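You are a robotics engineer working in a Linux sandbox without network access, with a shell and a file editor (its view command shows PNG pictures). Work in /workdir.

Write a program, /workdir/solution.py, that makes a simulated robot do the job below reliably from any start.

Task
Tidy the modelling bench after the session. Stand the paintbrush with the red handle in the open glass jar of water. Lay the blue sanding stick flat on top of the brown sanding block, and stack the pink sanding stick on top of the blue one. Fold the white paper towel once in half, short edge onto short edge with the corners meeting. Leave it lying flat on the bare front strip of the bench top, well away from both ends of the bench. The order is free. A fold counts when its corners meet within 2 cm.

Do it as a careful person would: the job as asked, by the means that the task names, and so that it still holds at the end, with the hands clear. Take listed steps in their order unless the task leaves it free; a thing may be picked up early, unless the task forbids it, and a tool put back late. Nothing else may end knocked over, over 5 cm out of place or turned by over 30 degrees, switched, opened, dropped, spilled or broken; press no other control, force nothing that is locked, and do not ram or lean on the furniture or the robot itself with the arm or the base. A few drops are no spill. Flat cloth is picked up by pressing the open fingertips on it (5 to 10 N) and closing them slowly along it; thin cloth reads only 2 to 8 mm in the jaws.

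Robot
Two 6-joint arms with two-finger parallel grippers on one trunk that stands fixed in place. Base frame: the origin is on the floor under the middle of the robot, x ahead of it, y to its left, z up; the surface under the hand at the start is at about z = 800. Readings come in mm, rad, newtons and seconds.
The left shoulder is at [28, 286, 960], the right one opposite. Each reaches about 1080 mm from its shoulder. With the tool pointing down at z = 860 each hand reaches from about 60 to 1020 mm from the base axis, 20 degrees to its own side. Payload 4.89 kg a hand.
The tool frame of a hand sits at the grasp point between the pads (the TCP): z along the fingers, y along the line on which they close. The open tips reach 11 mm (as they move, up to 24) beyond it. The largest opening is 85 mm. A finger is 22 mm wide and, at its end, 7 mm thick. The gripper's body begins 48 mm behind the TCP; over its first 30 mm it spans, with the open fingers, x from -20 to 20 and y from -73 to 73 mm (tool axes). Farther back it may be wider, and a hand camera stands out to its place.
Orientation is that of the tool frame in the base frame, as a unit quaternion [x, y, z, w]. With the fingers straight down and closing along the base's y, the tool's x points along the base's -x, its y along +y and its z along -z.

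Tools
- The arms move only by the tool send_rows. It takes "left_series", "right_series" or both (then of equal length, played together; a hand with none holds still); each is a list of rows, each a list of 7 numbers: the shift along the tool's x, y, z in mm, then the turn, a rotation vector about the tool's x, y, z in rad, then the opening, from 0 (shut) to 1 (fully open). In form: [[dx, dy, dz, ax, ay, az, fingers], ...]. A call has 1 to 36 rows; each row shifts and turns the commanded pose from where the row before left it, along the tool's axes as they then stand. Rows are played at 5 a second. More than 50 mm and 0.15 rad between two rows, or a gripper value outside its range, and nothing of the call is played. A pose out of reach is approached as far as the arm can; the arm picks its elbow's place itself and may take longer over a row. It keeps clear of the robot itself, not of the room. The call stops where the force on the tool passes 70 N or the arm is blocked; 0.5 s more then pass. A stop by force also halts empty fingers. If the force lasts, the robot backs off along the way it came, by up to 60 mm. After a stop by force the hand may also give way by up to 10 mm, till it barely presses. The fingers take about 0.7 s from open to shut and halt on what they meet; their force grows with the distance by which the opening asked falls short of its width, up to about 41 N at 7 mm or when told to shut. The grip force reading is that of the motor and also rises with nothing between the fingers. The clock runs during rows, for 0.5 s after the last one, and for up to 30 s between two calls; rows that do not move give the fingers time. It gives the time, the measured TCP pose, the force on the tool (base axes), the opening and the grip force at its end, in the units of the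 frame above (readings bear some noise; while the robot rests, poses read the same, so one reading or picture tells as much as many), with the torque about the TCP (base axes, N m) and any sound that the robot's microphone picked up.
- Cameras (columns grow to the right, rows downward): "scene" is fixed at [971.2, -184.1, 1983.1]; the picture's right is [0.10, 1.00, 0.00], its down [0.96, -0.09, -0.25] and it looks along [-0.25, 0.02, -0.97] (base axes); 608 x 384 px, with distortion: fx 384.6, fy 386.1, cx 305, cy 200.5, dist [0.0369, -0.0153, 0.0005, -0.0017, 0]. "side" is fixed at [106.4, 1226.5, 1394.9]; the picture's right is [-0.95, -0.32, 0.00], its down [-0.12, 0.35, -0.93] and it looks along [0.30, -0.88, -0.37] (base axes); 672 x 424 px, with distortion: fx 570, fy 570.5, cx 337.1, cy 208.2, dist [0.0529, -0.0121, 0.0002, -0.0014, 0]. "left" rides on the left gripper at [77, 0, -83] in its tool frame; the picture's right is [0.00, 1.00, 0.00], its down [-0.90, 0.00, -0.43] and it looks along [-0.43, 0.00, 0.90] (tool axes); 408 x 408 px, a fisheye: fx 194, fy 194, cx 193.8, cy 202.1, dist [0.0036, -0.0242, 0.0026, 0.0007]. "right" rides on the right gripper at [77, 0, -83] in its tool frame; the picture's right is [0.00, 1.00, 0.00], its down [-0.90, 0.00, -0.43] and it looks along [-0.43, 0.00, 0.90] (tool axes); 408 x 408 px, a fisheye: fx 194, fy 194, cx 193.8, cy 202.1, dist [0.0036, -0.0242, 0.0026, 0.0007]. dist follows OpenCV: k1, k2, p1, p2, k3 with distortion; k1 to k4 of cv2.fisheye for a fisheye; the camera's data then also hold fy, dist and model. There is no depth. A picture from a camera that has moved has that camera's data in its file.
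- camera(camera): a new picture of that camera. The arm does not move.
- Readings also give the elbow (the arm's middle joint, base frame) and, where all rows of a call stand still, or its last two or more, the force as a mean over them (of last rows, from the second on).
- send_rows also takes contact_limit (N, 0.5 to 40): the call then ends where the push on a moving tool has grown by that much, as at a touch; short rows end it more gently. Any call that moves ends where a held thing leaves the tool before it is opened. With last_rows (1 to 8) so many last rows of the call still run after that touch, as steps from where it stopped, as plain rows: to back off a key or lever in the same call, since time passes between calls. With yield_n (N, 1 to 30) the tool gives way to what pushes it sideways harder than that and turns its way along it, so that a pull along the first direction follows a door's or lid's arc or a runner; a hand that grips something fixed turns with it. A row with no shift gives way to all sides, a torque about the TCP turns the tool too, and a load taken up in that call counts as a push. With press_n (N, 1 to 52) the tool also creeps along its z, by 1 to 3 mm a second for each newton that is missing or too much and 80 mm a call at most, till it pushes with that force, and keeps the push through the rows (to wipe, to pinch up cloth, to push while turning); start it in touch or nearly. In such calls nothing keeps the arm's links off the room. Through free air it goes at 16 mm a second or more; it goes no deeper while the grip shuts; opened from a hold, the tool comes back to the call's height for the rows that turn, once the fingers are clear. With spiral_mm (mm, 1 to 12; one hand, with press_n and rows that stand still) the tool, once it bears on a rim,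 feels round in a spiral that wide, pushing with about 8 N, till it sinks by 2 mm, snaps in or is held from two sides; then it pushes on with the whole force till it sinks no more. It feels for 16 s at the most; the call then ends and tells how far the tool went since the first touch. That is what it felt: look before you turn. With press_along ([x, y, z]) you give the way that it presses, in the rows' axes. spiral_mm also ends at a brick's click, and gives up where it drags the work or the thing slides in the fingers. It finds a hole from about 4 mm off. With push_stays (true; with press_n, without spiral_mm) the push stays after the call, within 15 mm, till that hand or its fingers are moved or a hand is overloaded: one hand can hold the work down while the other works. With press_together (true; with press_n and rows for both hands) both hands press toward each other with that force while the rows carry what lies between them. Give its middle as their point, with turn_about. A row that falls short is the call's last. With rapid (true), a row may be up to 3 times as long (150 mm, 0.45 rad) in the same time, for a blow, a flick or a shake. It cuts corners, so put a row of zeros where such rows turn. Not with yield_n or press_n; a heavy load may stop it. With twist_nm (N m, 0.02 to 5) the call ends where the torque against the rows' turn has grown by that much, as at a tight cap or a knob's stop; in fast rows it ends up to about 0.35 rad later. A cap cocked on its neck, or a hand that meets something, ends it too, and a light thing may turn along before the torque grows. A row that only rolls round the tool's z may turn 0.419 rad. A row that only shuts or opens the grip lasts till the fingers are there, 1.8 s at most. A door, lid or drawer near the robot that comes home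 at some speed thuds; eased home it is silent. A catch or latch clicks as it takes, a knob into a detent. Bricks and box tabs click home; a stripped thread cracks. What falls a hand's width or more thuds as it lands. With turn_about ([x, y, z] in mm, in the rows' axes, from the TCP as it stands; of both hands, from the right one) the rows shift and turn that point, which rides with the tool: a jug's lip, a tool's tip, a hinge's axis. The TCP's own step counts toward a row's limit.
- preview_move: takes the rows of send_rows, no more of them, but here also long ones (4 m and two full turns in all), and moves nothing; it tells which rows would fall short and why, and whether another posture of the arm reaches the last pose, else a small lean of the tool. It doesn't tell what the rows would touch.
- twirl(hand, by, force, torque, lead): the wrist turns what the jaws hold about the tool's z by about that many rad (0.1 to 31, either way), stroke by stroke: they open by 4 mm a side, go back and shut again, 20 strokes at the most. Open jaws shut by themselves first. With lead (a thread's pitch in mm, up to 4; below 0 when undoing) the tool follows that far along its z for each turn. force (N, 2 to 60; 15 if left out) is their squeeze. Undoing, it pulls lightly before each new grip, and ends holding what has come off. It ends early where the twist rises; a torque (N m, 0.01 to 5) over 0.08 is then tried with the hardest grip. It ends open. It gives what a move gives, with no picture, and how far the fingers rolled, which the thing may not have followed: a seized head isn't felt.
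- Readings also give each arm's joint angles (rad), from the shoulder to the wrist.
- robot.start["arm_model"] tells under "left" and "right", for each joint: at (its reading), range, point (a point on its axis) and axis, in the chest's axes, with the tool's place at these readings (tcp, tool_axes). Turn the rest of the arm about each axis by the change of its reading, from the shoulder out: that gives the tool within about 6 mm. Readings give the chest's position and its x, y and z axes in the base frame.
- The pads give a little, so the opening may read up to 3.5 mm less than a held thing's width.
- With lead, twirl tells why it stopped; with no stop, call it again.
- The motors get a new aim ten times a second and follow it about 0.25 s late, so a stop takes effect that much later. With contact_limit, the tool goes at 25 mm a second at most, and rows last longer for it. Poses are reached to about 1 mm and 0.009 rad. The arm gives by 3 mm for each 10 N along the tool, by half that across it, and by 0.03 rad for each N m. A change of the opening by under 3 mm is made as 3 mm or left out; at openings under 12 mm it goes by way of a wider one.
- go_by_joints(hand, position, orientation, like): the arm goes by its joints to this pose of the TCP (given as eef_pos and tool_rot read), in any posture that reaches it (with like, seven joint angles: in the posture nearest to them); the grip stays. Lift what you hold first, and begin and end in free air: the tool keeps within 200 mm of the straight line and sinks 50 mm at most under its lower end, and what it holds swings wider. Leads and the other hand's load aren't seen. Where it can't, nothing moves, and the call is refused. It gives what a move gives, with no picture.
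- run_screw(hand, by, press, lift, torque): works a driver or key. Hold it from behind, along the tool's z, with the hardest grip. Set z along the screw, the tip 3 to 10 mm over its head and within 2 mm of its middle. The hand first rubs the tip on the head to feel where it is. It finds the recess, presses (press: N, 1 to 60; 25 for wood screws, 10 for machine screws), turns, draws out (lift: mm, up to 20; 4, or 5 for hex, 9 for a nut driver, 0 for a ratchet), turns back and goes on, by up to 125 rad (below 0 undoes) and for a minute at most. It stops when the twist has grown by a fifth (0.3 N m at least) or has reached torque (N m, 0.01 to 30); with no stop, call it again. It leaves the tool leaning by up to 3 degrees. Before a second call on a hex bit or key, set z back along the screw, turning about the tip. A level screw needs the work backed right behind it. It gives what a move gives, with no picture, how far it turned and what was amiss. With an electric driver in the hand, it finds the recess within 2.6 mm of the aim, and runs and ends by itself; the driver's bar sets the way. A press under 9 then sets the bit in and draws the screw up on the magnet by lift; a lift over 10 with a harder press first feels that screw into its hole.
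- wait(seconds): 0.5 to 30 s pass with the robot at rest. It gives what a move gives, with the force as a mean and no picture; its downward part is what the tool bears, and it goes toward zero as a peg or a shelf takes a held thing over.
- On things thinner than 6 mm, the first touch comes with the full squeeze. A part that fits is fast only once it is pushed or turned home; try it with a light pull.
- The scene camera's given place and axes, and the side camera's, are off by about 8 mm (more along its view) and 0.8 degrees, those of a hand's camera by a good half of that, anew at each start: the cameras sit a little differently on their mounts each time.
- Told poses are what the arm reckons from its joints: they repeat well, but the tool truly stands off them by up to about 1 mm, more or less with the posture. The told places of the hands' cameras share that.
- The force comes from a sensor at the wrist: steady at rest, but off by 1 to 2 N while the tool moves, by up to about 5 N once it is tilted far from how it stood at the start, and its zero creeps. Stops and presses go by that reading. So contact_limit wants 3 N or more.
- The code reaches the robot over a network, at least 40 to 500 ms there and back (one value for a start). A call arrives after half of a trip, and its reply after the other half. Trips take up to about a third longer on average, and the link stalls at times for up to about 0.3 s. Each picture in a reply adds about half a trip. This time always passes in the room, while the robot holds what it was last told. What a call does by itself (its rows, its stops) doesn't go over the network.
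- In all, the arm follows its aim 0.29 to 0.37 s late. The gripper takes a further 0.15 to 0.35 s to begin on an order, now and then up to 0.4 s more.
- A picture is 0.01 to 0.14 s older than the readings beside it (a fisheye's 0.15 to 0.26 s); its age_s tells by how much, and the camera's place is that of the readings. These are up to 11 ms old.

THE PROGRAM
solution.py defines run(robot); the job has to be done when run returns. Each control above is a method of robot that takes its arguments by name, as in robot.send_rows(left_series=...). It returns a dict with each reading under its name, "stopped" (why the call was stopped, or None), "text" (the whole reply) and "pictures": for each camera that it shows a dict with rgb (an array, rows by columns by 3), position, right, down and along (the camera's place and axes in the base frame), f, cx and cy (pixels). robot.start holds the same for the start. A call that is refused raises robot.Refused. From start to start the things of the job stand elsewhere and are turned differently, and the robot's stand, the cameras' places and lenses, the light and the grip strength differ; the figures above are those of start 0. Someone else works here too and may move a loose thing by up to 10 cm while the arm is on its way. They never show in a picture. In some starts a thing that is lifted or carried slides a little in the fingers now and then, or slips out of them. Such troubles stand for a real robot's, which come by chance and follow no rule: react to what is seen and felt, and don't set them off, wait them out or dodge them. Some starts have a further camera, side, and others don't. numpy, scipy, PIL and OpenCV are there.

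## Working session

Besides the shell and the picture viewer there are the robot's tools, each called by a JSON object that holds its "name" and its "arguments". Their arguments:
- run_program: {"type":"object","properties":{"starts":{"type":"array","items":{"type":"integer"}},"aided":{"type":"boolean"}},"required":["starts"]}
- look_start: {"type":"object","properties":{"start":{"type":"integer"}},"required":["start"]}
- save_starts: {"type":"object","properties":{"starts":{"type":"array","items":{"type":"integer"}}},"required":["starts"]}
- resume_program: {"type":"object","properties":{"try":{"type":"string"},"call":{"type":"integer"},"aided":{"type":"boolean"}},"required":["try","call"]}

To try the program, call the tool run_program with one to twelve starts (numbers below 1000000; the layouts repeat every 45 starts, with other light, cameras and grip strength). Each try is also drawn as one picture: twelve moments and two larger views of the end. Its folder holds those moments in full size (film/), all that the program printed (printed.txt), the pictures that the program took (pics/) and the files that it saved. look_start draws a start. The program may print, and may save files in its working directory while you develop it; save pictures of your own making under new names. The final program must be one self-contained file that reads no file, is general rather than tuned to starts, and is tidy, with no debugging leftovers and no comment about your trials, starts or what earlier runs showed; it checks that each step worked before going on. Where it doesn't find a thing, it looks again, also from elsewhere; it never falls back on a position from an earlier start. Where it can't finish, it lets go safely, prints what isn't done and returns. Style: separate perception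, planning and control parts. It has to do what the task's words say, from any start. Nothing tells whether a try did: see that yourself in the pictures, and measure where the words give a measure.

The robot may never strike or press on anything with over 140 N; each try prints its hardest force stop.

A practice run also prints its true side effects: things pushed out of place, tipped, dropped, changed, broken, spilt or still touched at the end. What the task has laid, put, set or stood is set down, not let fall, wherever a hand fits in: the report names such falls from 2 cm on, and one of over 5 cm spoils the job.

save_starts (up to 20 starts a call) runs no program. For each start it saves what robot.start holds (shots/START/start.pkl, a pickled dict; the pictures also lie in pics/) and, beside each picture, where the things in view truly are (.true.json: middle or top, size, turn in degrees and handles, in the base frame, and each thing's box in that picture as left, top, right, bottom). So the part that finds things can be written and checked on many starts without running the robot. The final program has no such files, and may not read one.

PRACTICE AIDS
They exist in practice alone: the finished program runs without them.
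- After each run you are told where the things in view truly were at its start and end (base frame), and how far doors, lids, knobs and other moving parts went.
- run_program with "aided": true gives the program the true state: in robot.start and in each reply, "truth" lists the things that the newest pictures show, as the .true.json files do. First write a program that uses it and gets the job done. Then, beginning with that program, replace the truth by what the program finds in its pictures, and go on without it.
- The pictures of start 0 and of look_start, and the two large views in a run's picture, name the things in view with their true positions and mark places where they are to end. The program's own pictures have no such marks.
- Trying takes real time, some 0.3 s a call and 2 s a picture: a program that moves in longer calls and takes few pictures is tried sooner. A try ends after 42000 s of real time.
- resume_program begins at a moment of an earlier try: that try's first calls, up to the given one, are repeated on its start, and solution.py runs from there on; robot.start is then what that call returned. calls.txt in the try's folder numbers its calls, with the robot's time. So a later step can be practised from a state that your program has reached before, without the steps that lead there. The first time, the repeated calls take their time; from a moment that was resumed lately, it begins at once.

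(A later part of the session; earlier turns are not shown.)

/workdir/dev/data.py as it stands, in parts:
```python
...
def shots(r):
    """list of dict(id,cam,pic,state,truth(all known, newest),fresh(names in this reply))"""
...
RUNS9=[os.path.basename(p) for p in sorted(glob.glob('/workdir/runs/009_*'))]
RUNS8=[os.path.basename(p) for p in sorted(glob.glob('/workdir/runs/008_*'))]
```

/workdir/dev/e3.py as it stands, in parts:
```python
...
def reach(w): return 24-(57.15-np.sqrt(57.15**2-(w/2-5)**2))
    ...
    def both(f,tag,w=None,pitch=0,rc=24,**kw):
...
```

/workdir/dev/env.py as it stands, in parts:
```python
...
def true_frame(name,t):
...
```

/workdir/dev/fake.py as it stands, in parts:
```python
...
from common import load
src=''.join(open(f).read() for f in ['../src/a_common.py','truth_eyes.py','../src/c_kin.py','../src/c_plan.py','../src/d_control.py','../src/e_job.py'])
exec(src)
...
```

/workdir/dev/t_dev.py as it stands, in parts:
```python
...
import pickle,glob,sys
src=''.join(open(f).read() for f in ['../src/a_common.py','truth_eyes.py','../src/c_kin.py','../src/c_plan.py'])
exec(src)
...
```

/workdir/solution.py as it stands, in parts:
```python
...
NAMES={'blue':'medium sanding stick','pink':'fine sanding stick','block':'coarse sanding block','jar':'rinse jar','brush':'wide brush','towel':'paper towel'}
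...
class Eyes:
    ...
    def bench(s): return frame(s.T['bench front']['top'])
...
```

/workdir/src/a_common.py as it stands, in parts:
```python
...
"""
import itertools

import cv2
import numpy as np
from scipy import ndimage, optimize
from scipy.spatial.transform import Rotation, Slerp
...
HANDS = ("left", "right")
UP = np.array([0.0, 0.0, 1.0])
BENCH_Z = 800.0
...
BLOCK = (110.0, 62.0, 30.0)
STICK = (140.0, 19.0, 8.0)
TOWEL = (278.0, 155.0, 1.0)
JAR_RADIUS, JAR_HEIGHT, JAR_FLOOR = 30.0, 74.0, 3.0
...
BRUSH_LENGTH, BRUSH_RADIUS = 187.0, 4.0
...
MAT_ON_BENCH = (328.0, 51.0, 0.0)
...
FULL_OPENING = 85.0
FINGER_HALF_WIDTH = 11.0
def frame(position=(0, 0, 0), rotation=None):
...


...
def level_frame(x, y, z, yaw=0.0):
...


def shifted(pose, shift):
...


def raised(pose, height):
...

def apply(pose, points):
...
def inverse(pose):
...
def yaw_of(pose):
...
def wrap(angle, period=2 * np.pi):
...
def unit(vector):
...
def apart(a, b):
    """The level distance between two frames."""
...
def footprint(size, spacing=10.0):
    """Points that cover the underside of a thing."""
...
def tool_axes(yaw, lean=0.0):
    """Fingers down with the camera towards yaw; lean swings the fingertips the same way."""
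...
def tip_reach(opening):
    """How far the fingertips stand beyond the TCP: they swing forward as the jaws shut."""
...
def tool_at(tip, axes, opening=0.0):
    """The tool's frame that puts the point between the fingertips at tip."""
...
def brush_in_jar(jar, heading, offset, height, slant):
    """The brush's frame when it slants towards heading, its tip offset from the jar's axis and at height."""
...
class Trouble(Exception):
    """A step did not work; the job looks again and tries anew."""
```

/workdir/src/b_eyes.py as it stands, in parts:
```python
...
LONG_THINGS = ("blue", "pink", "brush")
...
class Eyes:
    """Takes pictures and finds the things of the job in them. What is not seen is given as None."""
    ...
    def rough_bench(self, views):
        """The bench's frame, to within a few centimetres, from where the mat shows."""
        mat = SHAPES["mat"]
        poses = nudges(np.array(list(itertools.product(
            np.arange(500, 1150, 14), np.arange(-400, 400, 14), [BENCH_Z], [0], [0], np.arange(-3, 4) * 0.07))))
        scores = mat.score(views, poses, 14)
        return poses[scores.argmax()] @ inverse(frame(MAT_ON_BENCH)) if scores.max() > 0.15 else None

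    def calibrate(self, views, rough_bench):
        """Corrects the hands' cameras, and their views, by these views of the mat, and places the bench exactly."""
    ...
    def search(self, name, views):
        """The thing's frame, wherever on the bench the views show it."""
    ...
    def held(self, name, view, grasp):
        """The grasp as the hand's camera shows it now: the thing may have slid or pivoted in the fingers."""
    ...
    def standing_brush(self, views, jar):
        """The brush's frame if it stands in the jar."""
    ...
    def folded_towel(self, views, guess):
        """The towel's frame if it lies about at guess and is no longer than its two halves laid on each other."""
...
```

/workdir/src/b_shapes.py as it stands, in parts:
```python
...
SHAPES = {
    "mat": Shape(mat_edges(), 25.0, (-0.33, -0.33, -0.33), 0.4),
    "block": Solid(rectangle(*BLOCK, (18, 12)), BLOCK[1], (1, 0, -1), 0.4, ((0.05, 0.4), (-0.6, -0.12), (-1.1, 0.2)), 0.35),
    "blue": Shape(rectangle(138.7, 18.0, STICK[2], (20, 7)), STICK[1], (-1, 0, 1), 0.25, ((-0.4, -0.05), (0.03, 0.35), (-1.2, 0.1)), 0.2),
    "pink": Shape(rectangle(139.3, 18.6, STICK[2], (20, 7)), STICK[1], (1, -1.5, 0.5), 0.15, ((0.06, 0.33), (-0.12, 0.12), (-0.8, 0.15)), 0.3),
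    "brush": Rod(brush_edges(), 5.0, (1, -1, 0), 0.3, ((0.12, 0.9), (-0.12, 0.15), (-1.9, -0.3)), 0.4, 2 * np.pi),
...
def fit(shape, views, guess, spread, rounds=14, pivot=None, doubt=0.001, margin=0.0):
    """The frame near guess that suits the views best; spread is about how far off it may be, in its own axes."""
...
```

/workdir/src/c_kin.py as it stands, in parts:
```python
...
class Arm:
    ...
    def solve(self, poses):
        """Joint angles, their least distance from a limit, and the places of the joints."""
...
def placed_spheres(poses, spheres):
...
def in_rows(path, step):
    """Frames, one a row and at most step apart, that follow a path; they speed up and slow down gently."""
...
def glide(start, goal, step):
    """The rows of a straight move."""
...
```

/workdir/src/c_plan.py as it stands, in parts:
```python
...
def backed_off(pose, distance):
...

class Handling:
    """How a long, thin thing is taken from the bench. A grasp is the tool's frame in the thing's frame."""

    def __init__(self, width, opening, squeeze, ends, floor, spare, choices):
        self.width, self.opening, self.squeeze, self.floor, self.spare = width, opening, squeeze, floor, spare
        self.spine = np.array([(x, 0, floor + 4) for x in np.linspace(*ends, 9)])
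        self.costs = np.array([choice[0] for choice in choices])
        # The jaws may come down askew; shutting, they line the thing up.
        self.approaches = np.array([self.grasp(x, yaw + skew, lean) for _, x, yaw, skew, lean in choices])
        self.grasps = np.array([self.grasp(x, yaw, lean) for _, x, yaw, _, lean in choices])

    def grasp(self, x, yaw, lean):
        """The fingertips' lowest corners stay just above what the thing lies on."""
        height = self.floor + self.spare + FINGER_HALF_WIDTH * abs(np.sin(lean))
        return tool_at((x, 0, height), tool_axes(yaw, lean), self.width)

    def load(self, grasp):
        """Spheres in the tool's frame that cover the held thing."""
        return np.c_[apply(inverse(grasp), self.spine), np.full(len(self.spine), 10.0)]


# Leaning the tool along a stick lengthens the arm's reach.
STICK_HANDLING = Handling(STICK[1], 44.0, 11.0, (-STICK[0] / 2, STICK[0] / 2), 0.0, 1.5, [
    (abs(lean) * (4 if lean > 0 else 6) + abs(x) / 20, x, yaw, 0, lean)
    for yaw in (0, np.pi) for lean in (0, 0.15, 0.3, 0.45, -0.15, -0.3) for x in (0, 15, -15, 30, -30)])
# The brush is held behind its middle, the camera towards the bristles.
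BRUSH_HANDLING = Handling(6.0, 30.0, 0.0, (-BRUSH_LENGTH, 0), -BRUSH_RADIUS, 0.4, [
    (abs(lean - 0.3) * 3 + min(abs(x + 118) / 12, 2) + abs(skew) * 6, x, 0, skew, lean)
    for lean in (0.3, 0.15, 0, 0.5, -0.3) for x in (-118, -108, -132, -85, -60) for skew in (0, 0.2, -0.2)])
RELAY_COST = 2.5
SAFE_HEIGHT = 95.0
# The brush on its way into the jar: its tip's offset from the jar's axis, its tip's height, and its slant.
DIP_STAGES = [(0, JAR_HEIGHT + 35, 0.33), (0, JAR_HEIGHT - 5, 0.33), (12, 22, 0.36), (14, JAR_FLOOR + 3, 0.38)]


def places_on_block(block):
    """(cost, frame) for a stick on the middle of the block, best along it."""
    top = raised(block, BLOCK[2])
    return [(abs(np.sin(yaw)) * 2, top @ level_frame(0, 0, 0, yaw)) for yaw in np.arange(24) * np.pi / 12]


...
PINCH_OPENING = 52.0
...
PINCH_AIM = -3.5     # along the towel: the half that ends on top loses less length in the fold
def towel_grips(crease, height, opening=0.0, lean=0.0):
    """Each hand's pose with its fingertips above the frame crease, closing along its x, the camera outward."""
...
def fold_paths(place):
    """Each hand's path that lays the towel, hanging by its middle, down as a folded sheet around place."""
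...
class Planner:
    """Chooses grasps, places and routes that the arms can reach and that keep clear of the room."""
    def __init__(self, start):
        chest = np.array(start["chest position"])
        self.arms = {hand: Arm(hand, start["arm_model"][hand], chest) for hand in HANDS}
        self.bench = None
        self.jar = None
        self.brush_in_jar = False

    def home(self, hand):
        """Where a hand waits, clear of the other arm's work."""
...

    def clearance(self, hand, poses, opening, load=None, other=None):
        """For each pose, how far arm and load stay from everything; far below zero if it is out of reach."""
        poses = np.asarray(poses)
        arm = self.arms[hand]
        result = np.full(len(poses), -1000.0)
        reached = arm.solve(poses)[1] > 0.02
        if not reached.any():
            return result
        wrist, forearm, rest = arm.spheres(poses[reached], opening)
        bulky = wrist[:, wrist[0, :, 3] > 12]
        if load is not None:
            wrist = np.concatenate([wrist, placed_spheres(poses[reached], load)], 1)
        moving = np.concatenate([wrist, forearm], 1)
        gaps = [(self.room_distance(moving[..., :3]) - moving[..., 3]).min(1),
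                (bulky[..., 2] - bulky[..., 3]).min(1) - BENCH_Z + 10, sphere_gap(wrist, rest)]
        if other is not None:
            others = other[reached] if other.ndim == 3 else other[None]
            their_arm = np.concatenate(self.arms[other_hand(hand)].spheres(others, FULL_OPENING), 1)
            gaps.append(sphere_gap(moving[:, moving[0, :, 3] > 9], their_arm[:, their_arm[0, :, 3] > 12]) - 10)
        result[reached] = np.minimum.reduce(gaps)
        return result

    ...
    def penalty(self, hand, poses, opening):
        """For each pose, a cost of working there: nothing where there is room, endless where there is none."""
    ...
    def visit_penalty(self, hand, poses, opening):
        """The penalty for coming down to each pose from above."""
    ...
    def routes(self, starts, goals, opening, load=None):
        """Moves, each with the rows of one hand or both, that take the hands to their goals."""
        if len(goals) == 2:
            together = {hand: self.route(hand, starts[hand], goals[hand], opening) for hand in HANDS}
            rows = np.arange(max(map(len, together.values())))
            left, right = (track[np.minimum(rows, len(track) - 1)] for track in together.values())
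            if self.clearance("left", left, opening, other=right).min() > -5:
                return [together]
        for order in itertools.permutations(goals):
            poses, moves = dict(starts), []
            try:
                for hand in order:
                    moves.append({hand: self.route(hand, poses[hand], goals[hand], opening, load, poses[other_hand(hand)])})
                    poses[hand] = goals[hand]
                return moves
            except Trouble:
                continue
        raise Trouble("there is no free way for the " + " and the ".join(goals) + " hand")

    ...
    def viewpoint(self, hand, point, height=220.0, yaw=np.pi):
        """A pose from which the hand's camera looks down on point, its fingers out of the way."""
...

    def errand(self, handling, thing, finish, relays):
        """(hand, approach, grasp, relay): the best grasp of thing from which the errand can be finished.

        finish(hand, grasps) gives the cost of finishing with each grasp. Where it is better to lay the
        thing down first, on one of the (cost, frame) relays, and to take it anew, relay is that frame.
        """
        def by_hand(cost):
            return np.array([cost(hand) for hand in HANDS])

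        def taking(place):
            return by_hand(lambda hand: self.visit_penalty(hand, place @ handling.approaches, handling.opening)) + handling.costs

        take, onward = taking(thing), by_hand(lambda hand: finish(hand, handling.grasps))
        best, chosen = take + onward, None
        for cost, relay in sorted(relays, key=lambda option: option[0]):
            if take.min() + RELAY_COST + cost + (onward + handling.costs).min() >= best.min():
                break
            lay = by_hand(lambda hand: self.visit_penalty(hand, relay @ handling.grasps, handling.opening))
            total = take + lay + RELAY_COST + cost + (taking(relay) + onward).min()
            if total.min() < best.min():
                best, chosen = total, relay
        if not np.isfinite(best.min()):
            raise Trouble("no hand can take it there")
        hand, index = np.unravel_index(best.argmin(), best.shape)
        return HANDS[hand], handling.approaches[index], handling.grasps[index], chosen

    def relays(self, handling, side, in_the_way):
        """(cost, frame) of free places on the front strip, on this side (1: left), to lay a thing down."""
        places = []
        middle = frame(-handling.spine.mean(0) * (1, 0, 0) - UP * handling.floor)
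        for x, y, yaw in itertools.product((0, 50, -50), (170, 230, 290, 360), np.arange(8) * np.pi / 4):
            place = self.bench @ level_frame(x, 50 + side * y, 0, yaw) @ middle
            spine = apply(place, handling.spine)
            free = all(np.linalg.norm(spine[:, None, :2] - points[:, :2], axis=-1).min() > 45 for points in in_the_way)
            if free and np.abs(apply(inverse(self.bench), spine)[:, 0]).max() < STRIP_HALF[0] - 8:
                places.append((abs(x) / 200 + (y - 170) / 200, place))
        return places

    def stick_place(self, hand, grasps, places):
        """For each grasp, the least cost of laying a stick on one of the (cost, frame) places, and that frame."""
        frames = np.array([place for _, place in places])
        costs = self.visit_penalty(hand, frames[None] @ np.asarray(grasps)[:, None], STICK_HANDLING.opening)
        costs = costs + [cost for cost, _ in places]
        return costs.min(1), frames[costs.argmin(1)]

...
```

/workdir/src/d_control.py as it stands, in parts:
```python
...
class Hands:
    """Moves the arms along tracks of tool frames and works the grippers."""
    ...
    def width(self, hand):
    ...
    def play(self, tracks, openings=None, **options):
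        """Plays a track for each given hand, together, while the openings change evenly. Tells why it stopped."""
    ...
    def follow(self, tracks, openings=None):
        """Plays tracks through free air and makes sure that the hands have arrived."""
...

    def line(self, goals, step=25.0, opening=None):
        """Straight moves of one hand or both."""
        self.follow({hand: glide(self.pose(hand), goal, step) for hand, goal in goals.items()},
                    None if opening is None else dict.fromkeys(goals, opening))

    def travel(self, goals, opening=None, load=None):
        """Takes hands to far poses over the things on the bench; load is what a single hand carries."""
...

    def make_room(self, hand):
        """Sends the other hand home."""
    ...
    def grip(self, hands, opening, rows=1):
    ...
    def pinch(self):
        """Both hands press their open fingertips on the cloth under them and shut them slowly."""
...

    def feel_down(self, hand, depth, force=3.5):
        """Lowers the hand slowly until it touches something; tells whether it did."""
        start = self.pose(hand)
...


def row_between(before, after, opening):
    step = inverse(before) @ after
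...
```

```bash
cd /workdir; python - <<'EOF'
s=open('src/b_eyes.py').read()
s=s.replace('''        return poses[scores.argmax()] @ inverse(frame(MAT_ON_BENCH)) if scores.max() > 0.15 else None
''','''        if scores.max() < 0.15:
            return None
        return fit(mat, views, poses[scores.argmax()], (8, 8, 0, 0, 0, 0.04), margin=12) @ inverse(frame(MAT_ON_BENCH))
''')
open('src/b_eyes.py','w').write(s)

p=open('src/c_plan.py').read()
a=p.index('class Handling'); b=p.index('def places_on_block')
p=p[:a]+'''class Handling:
    """How a long, thin thing is taken from the bench. A grasp is the tool's frame in the thing's frame."""

    def __init__(self, width, opening, squeeze, ends, floor, spare, choices):
        self.width, self.opening, self.squeeze, self.floor, self.spare = width, opening, squeeze, floor, spare
        self.spine = np.array([(x, 0, floor + 4) for x in np.linspace(*ends, 9)])
        self.costs = np.array([choice[0] for choice in choices])
        # The jaws may come down askew; shutting, they line the thing up.
        self.approaches = np.array([self.grasp(x, yaw + skew, lean) for _, x, yaw, skew, lean in choices])
        self.grasps = np.array([self.grasp(x, yaw, lean) for _, x, yaw, _, lean in choices])

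    def grasp(self, x, yaw, lean):
        """The fingertips' lowest corners stay just above what the thing lies on."""
        height = self.floor + self.spare + FINGER_HALF_WIDTH * abs(np.sin(lean))
        return tool_at((x, 0, height), tool_axes(yaw, lean), self.width)

    def load(self, grasp):
        """Spheres in the tool's frame that cover the held thing."""
        return np.c_[apply(inverse(grasp), self.spine), np.full(len(self.spine), 10.0)]

    def crowding(self, thing, others):
        """For each approach, a cost if an open finger would come down on one of the other things' points."""
        others = others[others[:, 2] > thing[2, 3] + self.floor + 0.5]
        tips = np.array([(x, side * (self.opening / 2 + 4), tip_reach(self.opening), 0) for x in (-7, 7) for side in (-1, 1)])
        tips = placed_spheres(thing @ self.approaches, tips)
        gaps = np.linalg.norm(tips[:, :, None, :2] - others[:, :2], axis=-1).min((1, 2), initial=99)
        return np.clip(14 - gaps, 0, 8) * 0.6


# Leaning the tool along a stick lengthens the arm's reach.
STICK_HANDLING = Handling(STICK[1], 44.0, 11.0, (-STICK[0] / 2, STICK[0] / 2), 0.0, 1.0, [
    (abs(lean) * (4 if lean > 0 else 6) + abs(x) / 20, x, yaw, 0, lean)
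    for yaw in (0, np.pi) for lean in (0, 0.15, 0.3, 0.45, -0.15, -0.3) for x in (0, 15, -15, 30, -30)])
# The brush is held behind its middle, the camera towards the bristles.
BRUSH_HANDLING = Handling(6.0, 26.0, 3.5, (-BRUSH_LENGTH, 0), -BRUSH_RADIUS, 0.1, [
    (abs(lean - 0.3) * 3 + min(abs(x + 110) / 12, 2) + abs(skew) * 6, x, 0, skew, lean)
    for lean in (0.3, 0, 0.5, -0.3) for x in (-110, -120, -132, -90, -60) for skew in (0, 0.2, -0.2)])
HANDLINGS = {"blue": STICK_HANDLING, "pink": STICK_HANDLING, "brush": BRUSH_HANDLING}
RELAY_COST = 2.5
SAFE_HEIGHT = 95.0
# The brush on its way into the jar: its tip's offset from the jar's axis, its tip's height, and its slant.
DIP_STAGES = [(0, JAR_HEIGHT + 35, 0.33), (0, JAR_HEIGHT + 13, 0.33), (0, JAR_HEIGHT - 5, 0.33), (12, 22, 0.36), (14, JAR_FLOOR + 3, 0.38)]


def top_points(name, pose):
    """Points that cover a thing's upper face."""
    if name == "brush":
        return apply(pose, [(x, 0, BRUSH_RADIUS) for x in np.linspace(-BRUSH_LENGTH, 0, 30)])
    size = {"block": BLOCK, "towel": TOWEL, "jar": (100, 100, JAR_HEIGHT)}.get(name, STICK)
    return apply(pose, footprint(size, 7.0) + UP * size[2])


def rests_on(stick, base, height, along, across):
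    """Whether a stick lies level at this height above the frame base, within along and across of its middle."""
    x, y, z = (inverse(base) @ stick)[:3, 3]
    return abs(stick[2, 2]) > np.cos(0.1) and abs(z - height) < 4 and abs(x) < along and abs(y) < across


def stacked(upper, lower):
    """Whether one stick lies squarely on the other."""
    return rests_on(upper, lower, STICK[2], 18, 5) and abs(wrap(yaw_of(upper) - yaw_of(lower), np.pi)) < 0.12


def stands(brush):
    return brush[2, 0] < -0.6


def shift_between(a, b):
    """How far a hand's width of a thing has gone from one frame to the other."""
    return apart(a, b) + 60 * abs(wrap(yaw_of(a) - yaw_of(b)))


'''+p[b:]
p=p.replace('''        self.brush_in_jar = False
''','''        self.brush_in_jar = False
        self.random = np.random.default_rng(0)
''')
p=p.replace("reached = arm.solve(poses)[1] > 0.02","reached = arm.solve(poses)[1] > 0.01")
p=p.replace('''    def clearance(''','''    def can_follow(self, hand, track):
        """Whether the arm reaches the end of a track without having to wind its wrist round."""
        joints, slack, _ = self.arms[hand].solve(track)
        return slack[-1] > 0.025 and np.abs(np.diff(joints[:, 5])).max(initial=0) < 1.0

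    def clearance(''')
a=p.index('    def errand'); b=p.index('        take, onward')
p=p[:a]+'''    def errand(self, handling, thing, others, finish, relays, setbacks):
        """(hand, approach, relay): the best way to take thing so that the errand can be finished.

        finish(hand, grasps) gives the cost of finishing with each grasp. Where it is better to lay the
        thing down first, on one of the (cost, frame) relays, and to take it anew, relay is that frame.
        The more setbacks there have been, the more the choice varies.
        """
        def by_hand(cost):
            return np.array([cost(hand) for hand in HANDS])

        def taking(place):
            return by_hand(lambda hand: self.visit_penalty(hand, place @ handling.approaches, handling.opening)) + handling.costs

'''+p[b:]
p=p.replace('''        take, onward = taking(thing), by_hand(lambda hand: finish(hand, handling.grasps))
''','''        take = taking(thing) + handling.crowding(thing, others) + self.random.random(len(handling.costs)) * setbacks
        onward = by_hand(lambda hand: finish(hand, handling.grasps))
''').replace("return HANDS[hand], handling.approaches[index], handling.grasps[index], chosen","return HANDS[hand], handling.approaches[index], handling.grasps[index], chosen").replace('"""(hand, approach, relay): the best way','"""(hand, approach, grasp, relay): the best way')
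p=p.replace('''    def relays(self, handling, side, in_the_way):''','''    def relays(self, handling, side, others):''').replace('''            free = all(np.linalg.norm(spine[:, None, :2] - points[:, :2], axis=-1).min() > 45 for points in in_the_way)
''','''            free = np.linalg.norm(spine[:, None, :2] - others[:, :2], axis=-1).min(initial=99) > 45
''')
a=p.index('    def stick_place')
p=p[:a]+'''    def best_place(self, hand, handling, grasps, places):
        """For each grasp, the least cost of laying the thing on one of the (cost, frame) places, and that frame."""
        frames = np.array([place for _, place in places])
        costs = self.visit_penalty(hand, frames[None] @ np.asarray(grasps)[:, None], handling.opening)
        costs = costs + [cost for cost, _ in places]
        return costs.min(1), frames[costs.argmin(1)]

    def beside(self, hand, goal):
        """A pose above goal and a little aside, from where the camera sees past the held stick."""
        back = -unit(goal[:3, 0] * (1, 1, 0))
        poses = [shifted(goal, goal[:3, 1] * aside + back * away + UP * 55) for away in (35, 0) for aside in (38, -38)]
        poses.append(raised(goal, 70))
        return poses[(self.penalty(hand, poses, STICK[1]) + (0, 0, 1, 1, 9)).argmin()]

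    def dip_heading(self, hand, grasps):
        """For each grasp, the least cost of standing the brush in the jar, and the side to do it from."""
        towards_base = self.arms[hand].base - self.jar[:3, 3]
        swings = np.arange(-8, 8) * np.pi / 8
        headings = np.arctan2(towards_base[1], towards_base[0]) + swings
        distinct, index = np.unique(grasps, axis=0, return_inverse=True)
        stages = np.array([[brush_in_jar(self.jar, heading, *DIP_STAGES[k]) for k in (0, -1)] for heading in headings])
        costs = self.penalty(hand, stages[None] @ distinct[:, None, None], BRUSH_HANDLING.opening).max(2)
        costs = costs + np.abs(swings) * 0.3 + 3.0 * (hand == "left")
        return costs.min(1)[index.ravel()], headings[costs.argmin(1)][index.ravel()]
'''
open('src/c_plan.py','w').write(p)

d=open('src/d_control.py').read()
a=d.index('    def line('); b=d.index('    def travel')
d=d[:a]+'''    def straight(self, hand, goal, step):
        track = glide(self.pose(hand), goal, step)
        if not self.planner.can_follow(hand, track):
            raise Trouble(f"the {hand} hand cannot go straight there")
        return track

    def line(self, goals, step=25.0, opening=None):
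        """Straight moves of one hand or both."""
        self.follow({hand: self.straight(hand, goal, step) for hand, goal in goals.items()},
                    None if opening is None else dict.fromkeys(goals, opening))

'''+d[b:]
a=d.index('    def feel_down'); b=d.index('def row_between')
d=d[:a]+'''    def feel(self, hand, goal, force=3.5, step=2.5):
        """Goes slowly towards goal until the hand touches something; tells whether it did."""
        stopped = self.play({hand: self.straight(hand, goal, step)}, contact_limit=force)
        if stopped and "as much as was asked" not in stopped:
            raise Trouble(stopped)
        return bool(stopped)

    def feel_down(self, hand, depth, force=3.5):
        return self.feel(hand, raised(self.pose(hand), -depth), force)

    def withdraw(self, hand, opening):
        """Draws an empty hand out backwards from what it has let go, and lifts it."""
        self.line({hand: backed_off(self.pose(hand), 45)}, step=15)
        self.line({hand: raised(self.pose(hand), 45)}, opening=opening)


'''+d[b:]
open('src/d_control.py','w').write(d)
EOF
cat > src/e_job.py <<'EOF'
# ======================================================================================
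# 5. The job
# ======================================================================================

THINGS = {"blue": "blue sanding stick", "pink": "pink sanding stick", "block": "sanding block",
          "towel": "paper towel", "brush": "red brush", "jar": "jar"}
LOOKOUTS = [(0, y) for y in (-480, -220, 50, 320, 580)] + [(260, y) for y in (-280, 50, 380)]  # in the bench's frame
ATTEMPTS = 9


class Job:
    """Each step returns True once it has seen that its part of the job is done, and works on it otherwise."""

    def __init__(self, robot):
        self.planner = Planner(robot.start)
        self.hands = Hands(robot, self.planner)
        self.eyes = Eyes(robot)
        self.first_views = [self.eyes.view(camera, picture, robot.start) for camera, picture in robot.start["pictures"].items()]
        self.seen = {}        # the things' frames, as long as they can be trusted
        self.last_seen = {}   # where to begin looking for a thing again
        self.touched = set()  # things that a setback may have moved
        self.holding = None   # hand, thing and grasp
        self.setbacks = 0

    # ---- knowing where things are

    def look(self, *cameras):
        return [self.eyes.look(camera, self.hands.state) for camera in cameras]

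    def note(self, name, pose):
        if pose is None:
            self.seen.pop(name, None)
            return
        self.seen[name], self.last_seen[name] = pose, apply(pose, SHAPES[name].middle)
        if name == "jar":
            self.planner.jar = pose
        if name == "brush":
            self.planner.brush_in_jar = stands(pose)

    def survey(self):
        """Finds the bench, calibrates the hands' cameras on the mat and looks for all things."""
        planner, hands, eyes = self.planner, self.hands, self.eyes
        if self.setbacks:
            ahead = 450 + 50 * (self.setbacks % 3)
            hands.travel({hand: frame((ahead, planner.arms[hand].side * 250, BENCH_Z + 330), tool_axes(np.pi, 0.3)) for hand in HANDS})
            self.first_views = self.look("scene", *HANDS)
        planner.bench = eyes.rough_bench(self.first_views)
        if planner.bench is None:
            raise Trouble("the cutting mat is not in view")
        views = {hand: [] for hand in HANDS}
        for swing, x, height in ((0.2, 190, 230), (2.1, 160, 160), (-1.7, 160, 160)):
            hands.travel({hand: tool_at(apply(planner.bench, (x, MAT_ON_BENCH[1] + side * 180, height)), tool_axes(np.pi - side * swing))
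                          for hand, side in zip(HANDS, (1, -1))}, FULL_OPENING)
            for hand in HANDS:
                views[hand] += self.look(hand)
        eyes.calibrate(views, planner.bench)
        planner.bench = eyes.bench
        hands.travel({hand: planner.viewpoint(hand, apply(planner.bench, (0, y, 0)), 250) for hand, y in zip(HANDS, (380, -330))})
        views = views["left"] + views["right"] + self.look(*HANDS)
        for name in THINGS:
            self.note(name, eyes.search(name, views))
        return True

    def inspect(self, point):
        """Two views of a place, from the hand on its side."""
        hand = "left" if point[1] > self.planner.bench[1, 3] + 60 else "right"
        self.hands.make_room(hand)
        views = []
        for swing in (0.8, -0.8):
            self.hands.travel({hand: self.planner.viewpoint(hand, point, 170, np.pi + swing)}, FULL_OPENING)
            views += self.look(hand)
        return views

    def where(self, name):
        """A thing's frame. If it is not known, the thing is looked for: where it was last, then all over the bench."""
        places = list(apply(self.planner.bench, np.c_[LOOKOUTS, np.zeros(len(LOOKOUTS))]))
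        if name in self.last_seen:
            places = [self.last_seen[name]] + sorted(places, key=lambda place: np.linalg.norm(place - self.last_seen[name]))
        for _ in range(len(places) + 2):
            if name in self.seen or not places:
                break
            place = places.pop(0)
            try:
                views = self.inspect(place)
            except NoWay:
                continue
            pose = self.eyes.standing_brush(views, self.seen["jar"]) if name == "brush" and "jar" in self.seen else None
            pose = self.eyes.search(name, views) if pose is None else pose
            if pose is not None:
                middle = apply(pose, SHAPES[name].middle)
                if np.linalg.norm((middle - place)[:2]) < 150:
                    self.note(name, pose)
                else:
                    places.insert(0, middle)
        if name not in self.seen:
            raise Lost(f"the {THINGS[name]} cannot be found")
        return self.seen[name]

    def confirm(self, name, views):
        """Refines a thing's frame from close by; it must be where it was thought to be."""
        before = self.seen[name]
        pose = self.eyes.track(name, views, before)
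        self.note(name, pose)
        if pose is None or shift_between(before, pose) > 18:
            self.touched.add(name)
            raise Trouble(f"the {THINGS[name]} is not where it was")
        return pose

    def others(self, name):
        """Points that cover all known things but this one."""
        return np.concatenate([top_points(other, pose) for other, pose in self.seen.items() if other != name] + [np.zeros((0, 3))])

    def relays(self, name):
        return self.planner.relays(HANDLINGS[name], -1 if name == "brush" else 1, self.others(name))

    # ---- taking up and laying down

    def take(self, name, finish, relays):
        """Picks a thing up so that finish can be done. Returns the hand, or None if it only got as far as a relay."""
        handling, hands = HANDLINGS[name], self.hands
        hand, approach, grasp, relay = self.planner.errand(
            handling, self.where(name), self.others(name), finish, relays, min(self.setbacks, 4) / 2)
        self.touched.add(name)
        hands.make_room(hand)
        hands.travel({hand: raised(self.seen[name] @ approach, 75)}, handling.opening + 10)
        hands.line({hand: raised(self.confirm(name, self.look(hand)) @ approach, 20)}, opening=handling.opening)
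        thing = self.confirm(name, self.look(hand))
        self.reach_down(hand, handling, thing @ approach)
        hands.grip([hand], handling.squeeze, 3)
        if not self.grips(hand, name):
            raise Trouble(f"the fingers missed the {THINGS[name]}")
        self.holding = hand, name, shifted(grasp, UP * (inverse(thing) @ hands.pose(hand) - approach)[2, 3])
        self.note(name, None)
        hands.line({hand: raised(hands.pose(hand), 30)}, step=12)
        self.check_grasp()
        if relay is None:
            return hand
        self.lay_down(relay)
        return None

    def reach_down(self, hand, handling, goal):
        """Brings the open fingers to goal; its height is taken from a touch on what the thing lies on."""
        hands = self.hands
        # Shutting, the fingertips swing forward, so they have to begin this much above the touch.
        rise = (tip_reach(handling.opening) - tip_reach(handling.width)) * goal[2, 2] + handling.spare
        hands.line({hand: raised(goal, 16)})
        touched = hands.feel(hand, raised(goal, -rise - 4), step=3.5)
        error = hands.pose(hand)[2, 3] + rise - goal[2, 3]
        if error > 5:
            raise Trouble("a finger came down on something")
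        hands.line({hand: raised(hands.pose(hand), rise - (0 if touched else error))})

    def grips(self, hand, name):
        handling = HANDLINGS[name]
        return handling.squeeze + 0.8 < self.hands.width(hand) < handling.width + 4

    def check_grasp(self, view=None):
        """Makes sure that the thing is still in the fingers, and returns how it lies there now."""
        hand, name, grasp = self.holding
        grasp = self.eyes.held(name, view or self.look(hand)[0], grasp) if self.grips(hand, name) else None
        if grasp is None:
            raise Trouble(f"the {THINGS[name]} is not safely in the fingers")
        self.holding = hand, name, grasp
        return grasp

    def lay_down(self, place):
        hand, name, grasp = self.holding
        self.hands.travel({hand: raised(place @ grasp, 25)}, load=HANDLINGS[name].load(grasp))
        self.check_grasp()
        self.release(place)

    def release(self, place):
        """Lowers the held thing until it bears on place, lets go and looks how it lies."""
        hands, (hand, name, grasp) = self.hands, self.holding
        goal = place @ grasp
        hands.line({hand: raised(goal, 14)}, step=10)
        if not hands.feel(hand, raised(goal, -9)):
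            raise Trouble(f"nothing bears the {THINGS[name]}")
        if hands.pose(hand)[2, 3] > goal[2, 3] + 3:
            # It has touched with one end only; a firmer push turns it flat in the fingers.
            hands.feel(hand, raised(goal, -1), 6.0)
        hands.grip([hand], HANDLINGS[name].width + 15)
        self.holding = None
        self.last_seen[name] = place[:3, 3]
        hands.line({hand: raised(hands.pose(hand), 70)}, opening=60)
        self.note(name, self.eyes.track(name, self.look(hand), place))

    def move_aside(self, name):
        """Lays a thing on a free place of the front strip."""
        relays = self.relays(name)

        def finish(hand, grasps):
            return self.planner.best_place(hand, HANDLINGS[name], grasps, relays)

        hand = self.take(name, lambda hand, grasps: finish(hand, grasps)[0], [])
        self.lay_down(finish(hand, [self.holding[2]])[1][0])

    # ---- the sticks

    def stack_sticks(self):
        block, pink = self.where("block"), self.where("pink")
        if "blue" not in self.seen and rests_on(pink, block, BLOCK[2] + STICK[2], 35, 20):
            return True  # only the blue stick, hidden under it, can hold the pink one at this height
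        blue = self.where("blue")
        if rests_on(blue, block, BLOCK[2], 22, 14):
            if stacked(pink, blue):
                return True
            self.stack("pink", "blue", places_on_stick)
        elif apart(pink, block) < 110 or apart(pink, blue) < 60 and pink[2, 3] > blue[2, 3] + 2:
            self.move_aside("pink")
        else:
            self.stack("blue", "block", places_on_block)
        return False

    def stack(self, name, base, places_on):
        hands, planner = self.hands, self.planner

        def best_place(hand, grasps, near=None):
            places = [(cost, place) for cost, place in places_on(self.seen[base])
                      if near is None or abs(wrap(yaw_of(place) - yaw_of(near))) < 0.2]
            return planner.best_place(hand, STICK_HANDLING, grasps, places)

        hand = self.take(name, lambda hand, grasps: best_place(hand, grasps)[0], self.relays(name))
        if hand is None:
            return
        grasp = self.holding[2]
        place = best_place(hand, [grasp])[1][0]
        hands.travel({hand: planner.beside(hand, place @ grasp)}, load=STICK_HANDLING.load(grasp))
        view, = self.look(hand)
        grasp = self.check_grasp(view)
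        self.touched |= {"block", "blue"}
        self.confirm(base, [view])
        place = best_place(hand, [grasp], place)[1][0]
        hands.line({hand: raised(place @ grasp, 25)}, step=20)
        self.check_grasp()
        self.release(place)

    # ---- the towel

    def fold_towel(self):
        hands, planner = self.hands, self.planner
        if "towel" not in self.seen and "towel" in self.last_seen and self.towel_is_folded(self.inspect(self.last_seen["towel"])):
            return True
        towel = self.where("towel")
        for name in LONG_THINGS:
            if name in self.seen and np.all(np.abs(apply(inverse(towel), top_points(name, self.seen[name])))
                                            < np.array((*TOWEL[:2], 40)) / 2, 1).any():
                self.move_aside(name)
                return False
        self.touched.add("towel")
        aim = frame((PINCH_AIM, 0, 0))
        hands.travel(towel_grips(towel @ aim, 130), PINCH_OPENING)
        crease = self.confirm("towel", self.look(*HANDS)) @ aim
        hands.line(towel_grips(crease, 60, PINCH_OPENING))
        if shift_between(crease, self.confirm("towel", self.look(*HANDS)) @ aim) > 5:
            return False
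        hands.line(towel_grips(crease, 8, PINCH_OPENING), step=12)
        hands.pinch()
        self.check_pinch()
        self.note("towel", None)
        place = self.fold_place = level_frame(planner.bench[0, 3], crease[1, 3], BENCH_Z, yaw_of(crease))
        paths = fold_paths(place)
        hands.line({hand: raised(hands.pose(hand), paths[hand][0][2, 3] - hands.pose(hand)[2, 3]) for hand in HANDS}, step=17)
        self.check_pinch()
        hands.line({hand: path[0] for hand, path in paths.items()}, step=17)
        hands.follow({hand: in_rows(path, 8) for hand, path in paths.items()})
        hands.grip(HANDS, 14)
        hands.line({hand: shifted(path[-1], place[:3, :3] @ (30, 0, 22)) for hand, path in paths.items()}, step=10)
        hands.line(towel_grips(place, 130), step=35, opening=70)
        return self.towel_is_folded(self.look(*HANDS))

    def check_pinch(self):
        if min(self.hands.width(hand) for hand in HANDS) < 0.5:
            raise Trouble("a hand has no hold on the towel")

    def towel_is_folded(self, views):
        place = getattr(self, "fold_place", None)
        towel = None if place is None else self.eyes.folded_towel(views, place)
        if towel is not None:
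            self.last_seen["towel"] = towel[:3, 3]
        return towel is not None

    # ---- the brush

    def stand_brush(self):
        hands, planner = self.hands, self.planner
        self.where("jar")
        if stands(self.where("brush")):
            return True
        hand = self.take("brush", lambda hand, grasps: planner.dip_heading(hand, grasps)[0], self.relays("brush"))
        if hand is None:
            return False
        heading = planner.dip_heading(hand, [self.holding[2]])[1][0]

        def stage(index):
            return brush_in_jar(planner.jar, heading, *DIP_STAGES[index]) @ self.holding[2]

        hands.travel({hand: stage(0)}, load=BRUSH_HANDLING.load(self.holding[2]))
        self.check_grasp()
        hands.line({hand: stage(1)})
        view, = self.look(hand)
        self.check_grasp(view)
        self.confirm("jar", [view])
        self.touched.add("jar")
        self.last_seen["brush"] = planner.jar[:3, 3]
        hands.line({hand: stage(1)})
        for index in (2, 3):
            if hands.feel(hand, stage(index), step=5):
                raise Trouble("the brush has met the jar's side")
        if not hands.feel(hand, stage(4)):
            hands.feel_down(hand, 9, 3.0)
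        hands.grip([hand], 20, 2)
        self.holding, planner.brush_in_jar = None, True
        hands.withdraw(hand, 70)
        self.note("brush", self.eyes.standing_brush(self.look(hand), planner.jar))
        return "brush" in self.seen

    # ---- setbacks

    def work(self, step):
        """Repeats a step until it is done; tells whether it is."""
        self.setbacks = 0
        for _ in range(ATTEMPTS):
            self.touched = set()
            try:
                if step():
                    return True
            except Lost as lost:
                print(lost)
                return False
            except Trouble as trouble:
                print("Setback:", trouble)
                self.setbacks += 1
                self.recover()
        return False

    def recover(self):
        """Empties the hands, lifts them, and forgets where the things are that may have moved."""
        for name in self.touched:
            self.note(name, None)
        if self.holding is not None:
            hand, name, _ = self.holding
            self.last_seen[name] = self.hands.pose(hand)[:3, 3]
            for rescue in (self.lay_aside, self.lay_below):
                if self.holding is not None and self.grips(hand, name):
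                    with suppress(Trouble):
                        rescue()
            self.holding = None
        for hand in HANDS:
            with suppress(Trouble):
                if self.hands.width(hand) < 25:
                    self.hands.grip([hand], 35)
                if self.hands.pose(hand)[2, 3] < BENCH_Z + 150:
                    self.hands.withdraw(hand, 60)

    def lay_aside(self):
        hand, name, grasp = self.holding
        cost, place = self.planner.best_place(hand, HANDLINGS[name], [grasp], self.relays(name))
        if np.isfinite(cost[0]):
            self.hands.travel({hand: raised(place[0] @ grasp, 25)}, load=HANDLINGS[name].load(grasp))
            self.release(place[0])

    def lay_below(self):
        """The last resort: the held thing is lowered until it touches, wherever that is."""
        hand = self.holding[0]
        self.hands.feel(hand, raised(self.hands.pose(hand), BENCH_Z + 15 - self.hands.pose(hand)[2, 3]), step=5)


def run(robot):
    job = Job(robot)
    steps = {"stacking the sanding sticks on the block": job.stack_sticks,
             "folding the paper towel": job.fold_towel,
             "standing the red brush in the jar": job.stand_brush}
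    undone = list(steps)
    if job.work(job.survey):
        for step in steps.values():
            job.work(step)
        # Later steps, or someone else, may have disturbed earlier ones: everything is looked at afresh.
        job.seen.clear()
        undone = [title for title, step in steps.items() if not job.work(step)]
    for hand in HANDS:
        with suppress(Trouble):
            job.hands.travel({hand: job.planner.home(hand)}, FULL_OPENING)
    print("Not done: " + "; ".join(undone) if undone else "The bench is tidy.")
EOF
python - <<'EOF'
c=open('/workdir/src/a_common.py').read()
c=c.replace("import itertools\n","import itertools\nfrom contextlib import suppress\n").replace("from scipy import ndimage, optimize","from scipy import ndimage")
c=c.rstrip('\n')+'''


class NoWay(Trouble):
    """The arms cannot get there."""


class Lost(Trouble):
    """A thing is nowhere on the bench."""


'''
open('/workdir/src/a_common.py','w').write(c)
p=open('/workdir/src/c_plan.py').read().replace("raise Trouble(","raise NoWay(").replace("except Trouble:","except NoWay:")
open('/workdir/src/c_plan.py','w').write(p.rstrip('\n')+'\n\n\n')
d=open('/workdir/src/d_control.py').read().replace('raise Trouble(f"the {hand} hand cannot go straight','raise NoWay(f"the {hand} hand cannot go straight')
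open('/workdir/src/d_control.py','w').write(d)
e=open('/workdir/src/b_eyes.py').read(); open('/workdir/src/b_eyes.py','w').write(e.rstrip('\n')+'\n\n\n')
EOF
cat > dev/build.sh <<'EOF'
# build.sh [dev]: final solution, or with the logging wrapper
cd /workdir; cat src/a_common.py src/b_view.py src/b_shapes.py src/b_eyes.py src/c_kin.py src/c_plan.py src/d_control.py src/e_job.py > solution.py
[ "$1" = dev ] && cat dev/logger.py >> solution.py; python -c "import ast;ast.parse(open('/workdir/solution.py').read())"
EOF
cd dev; cat > t16.py <<'EOF'
from env import *
class R: pass
for r in (RUNS9+RUNS8)[int(sys.argv[1])::2]:
    S=shots(r); st=dict(S[0]['state']); st['pictures']={s['cam']:s['pic'] for s in S if s['i']==0}; rb=R(); rb.start=st; e=Eyes(rb); t0=time.time()
    B=e.rough_bench([e.view(c,p,st) for c,p in st['pictures'].items()])
    H=[s for s in S if s['cam'] in HANDS]; V={h:[e.view(h,s['pic'],s['state']) for s in H[2:8] if s['cam']==h] for h in HANDS}
    e.calibrate(V,B); V=V['left']+V['right']+[e.view(s['cam'],s['pic'],s['state']) for s in H[8:10]]
    o=r[4:]+' B%.1f'%np.linalg.norm(e.bench[:3,3]-S[0]['truth']['bench front']['top'])
    for n in NAMES:
        P=e.search(n,V); F=true_frame(n,H[10]['truth'][NAMES[n]]); sh=SHAPES[n]
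        o+=f' {n} NONE' if P is None else f" {n} {np.linalg.norm(apply(P,sh.middle)-apply(F,sh.middle)):.1f}/{np.degrees(wrap(yaw_of(P)-yaw_of(F),sh.period or 1e-9)):.0f}{'*' if P[2,2]<.99999 else ''}"
    print(o,'%.0fs'%(time.time()-t0))
EOF
export OMP_NUM_THREADS=1; python t16.py 0 > o0.txt 2>&1 & python t16.py 1 > o1.txt 2>&1; wait; cat o0.txt o1.txt
```

```text
start1 B1.5 blue 1.1/-0 pink 0.7/0 block 2.1/0 jar 2.7/0 brush 2.5/0 towel 1.5/0 18s
start11 B0.1 blue 0.7/0 pink 0.7/-0 block 0.9/-1 jar 0.5/-0 brush 0.5/-0 towel 0.7/-0 17s
start15 B0.3 blue 1.5/1 pink 0.2/0 block 1.1/1 jar 0.4/-0 brush 1.2/-0 towel 0.5/0 18s
start28 B0.9 blue 1.1/0 pink 0.7/0 block 0.8/0 jar 1.3/0 brush 0.8/1 towel 1.0/0 18s
start4 B1.3 blue 0.4/-1 pink 0.2/0 block 1.5/0 jar 1.7/0 brush 2.8/0 towel 1.7/-0 18s
start7 B0.9 blue 2.0/0 pink 2.9/1 block 1.2/-0 jar 0.8/0 brush 2.7/-1 towel 0.8/-0 17s
start0 B0.6 blue 2.3/-0 pink 2.6/1 block 0.7/0 jar 1.2/-0 brush 0.6/1 towel 0.9/0 17s
start2 B0.6 blue 0.8/0 pink 0.1/1 block 1.7/0 jar 0.9/0 brush 2.1/0 towel 1.4/-0 17s
start10 B1.8 blue 1.5/0 pink 1.6/-0 block 1.6/0 jar 1.0/0 brush 3.1/-0 towel 2.4/0 18s
start13 B0.5 blue 1.1/-0 pink 1.3/0 block 0.2/-1 jar 1.6/0 brush 1.7/0 towel 0.4/-0 17s
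start21 B0.3 blue 0.5/-0 pink 0.7/-0 block 1.2/0 jar 1.2/0 brush 0.1/-1 towel 0.9/-0 18s
start29 B0.2 blue 0.3/0 pink 1.0/0 block 0.3/0 jar 0.7/-0 brush 1.8/1 towel 0.5/0 17s
start5 B0.7 blue 1.3/-0 pink 1.0/0 block 0.7/0 jar 1.1/-0 brush 1.8/0 towel 1.1/-0 17s
start8 B0.3 blue 0.7/-0 pink 0.8/0 block 1.6/1 jar 0.4/-0 brush 1.4/-1 towel 0.5/-0 17s
start1 B1.3 blue 1.0/-0 pink 0.7/0 block 2.1/0 jar 2.6/0 brush 2.5/0 towel 1.4/0 17s
start26 B0.8 blue 0.2/0 pink 0.6/-0 block 2.1/1 jar 0.9/0 brush 1.8/0 towel 0.3/0 17s
```

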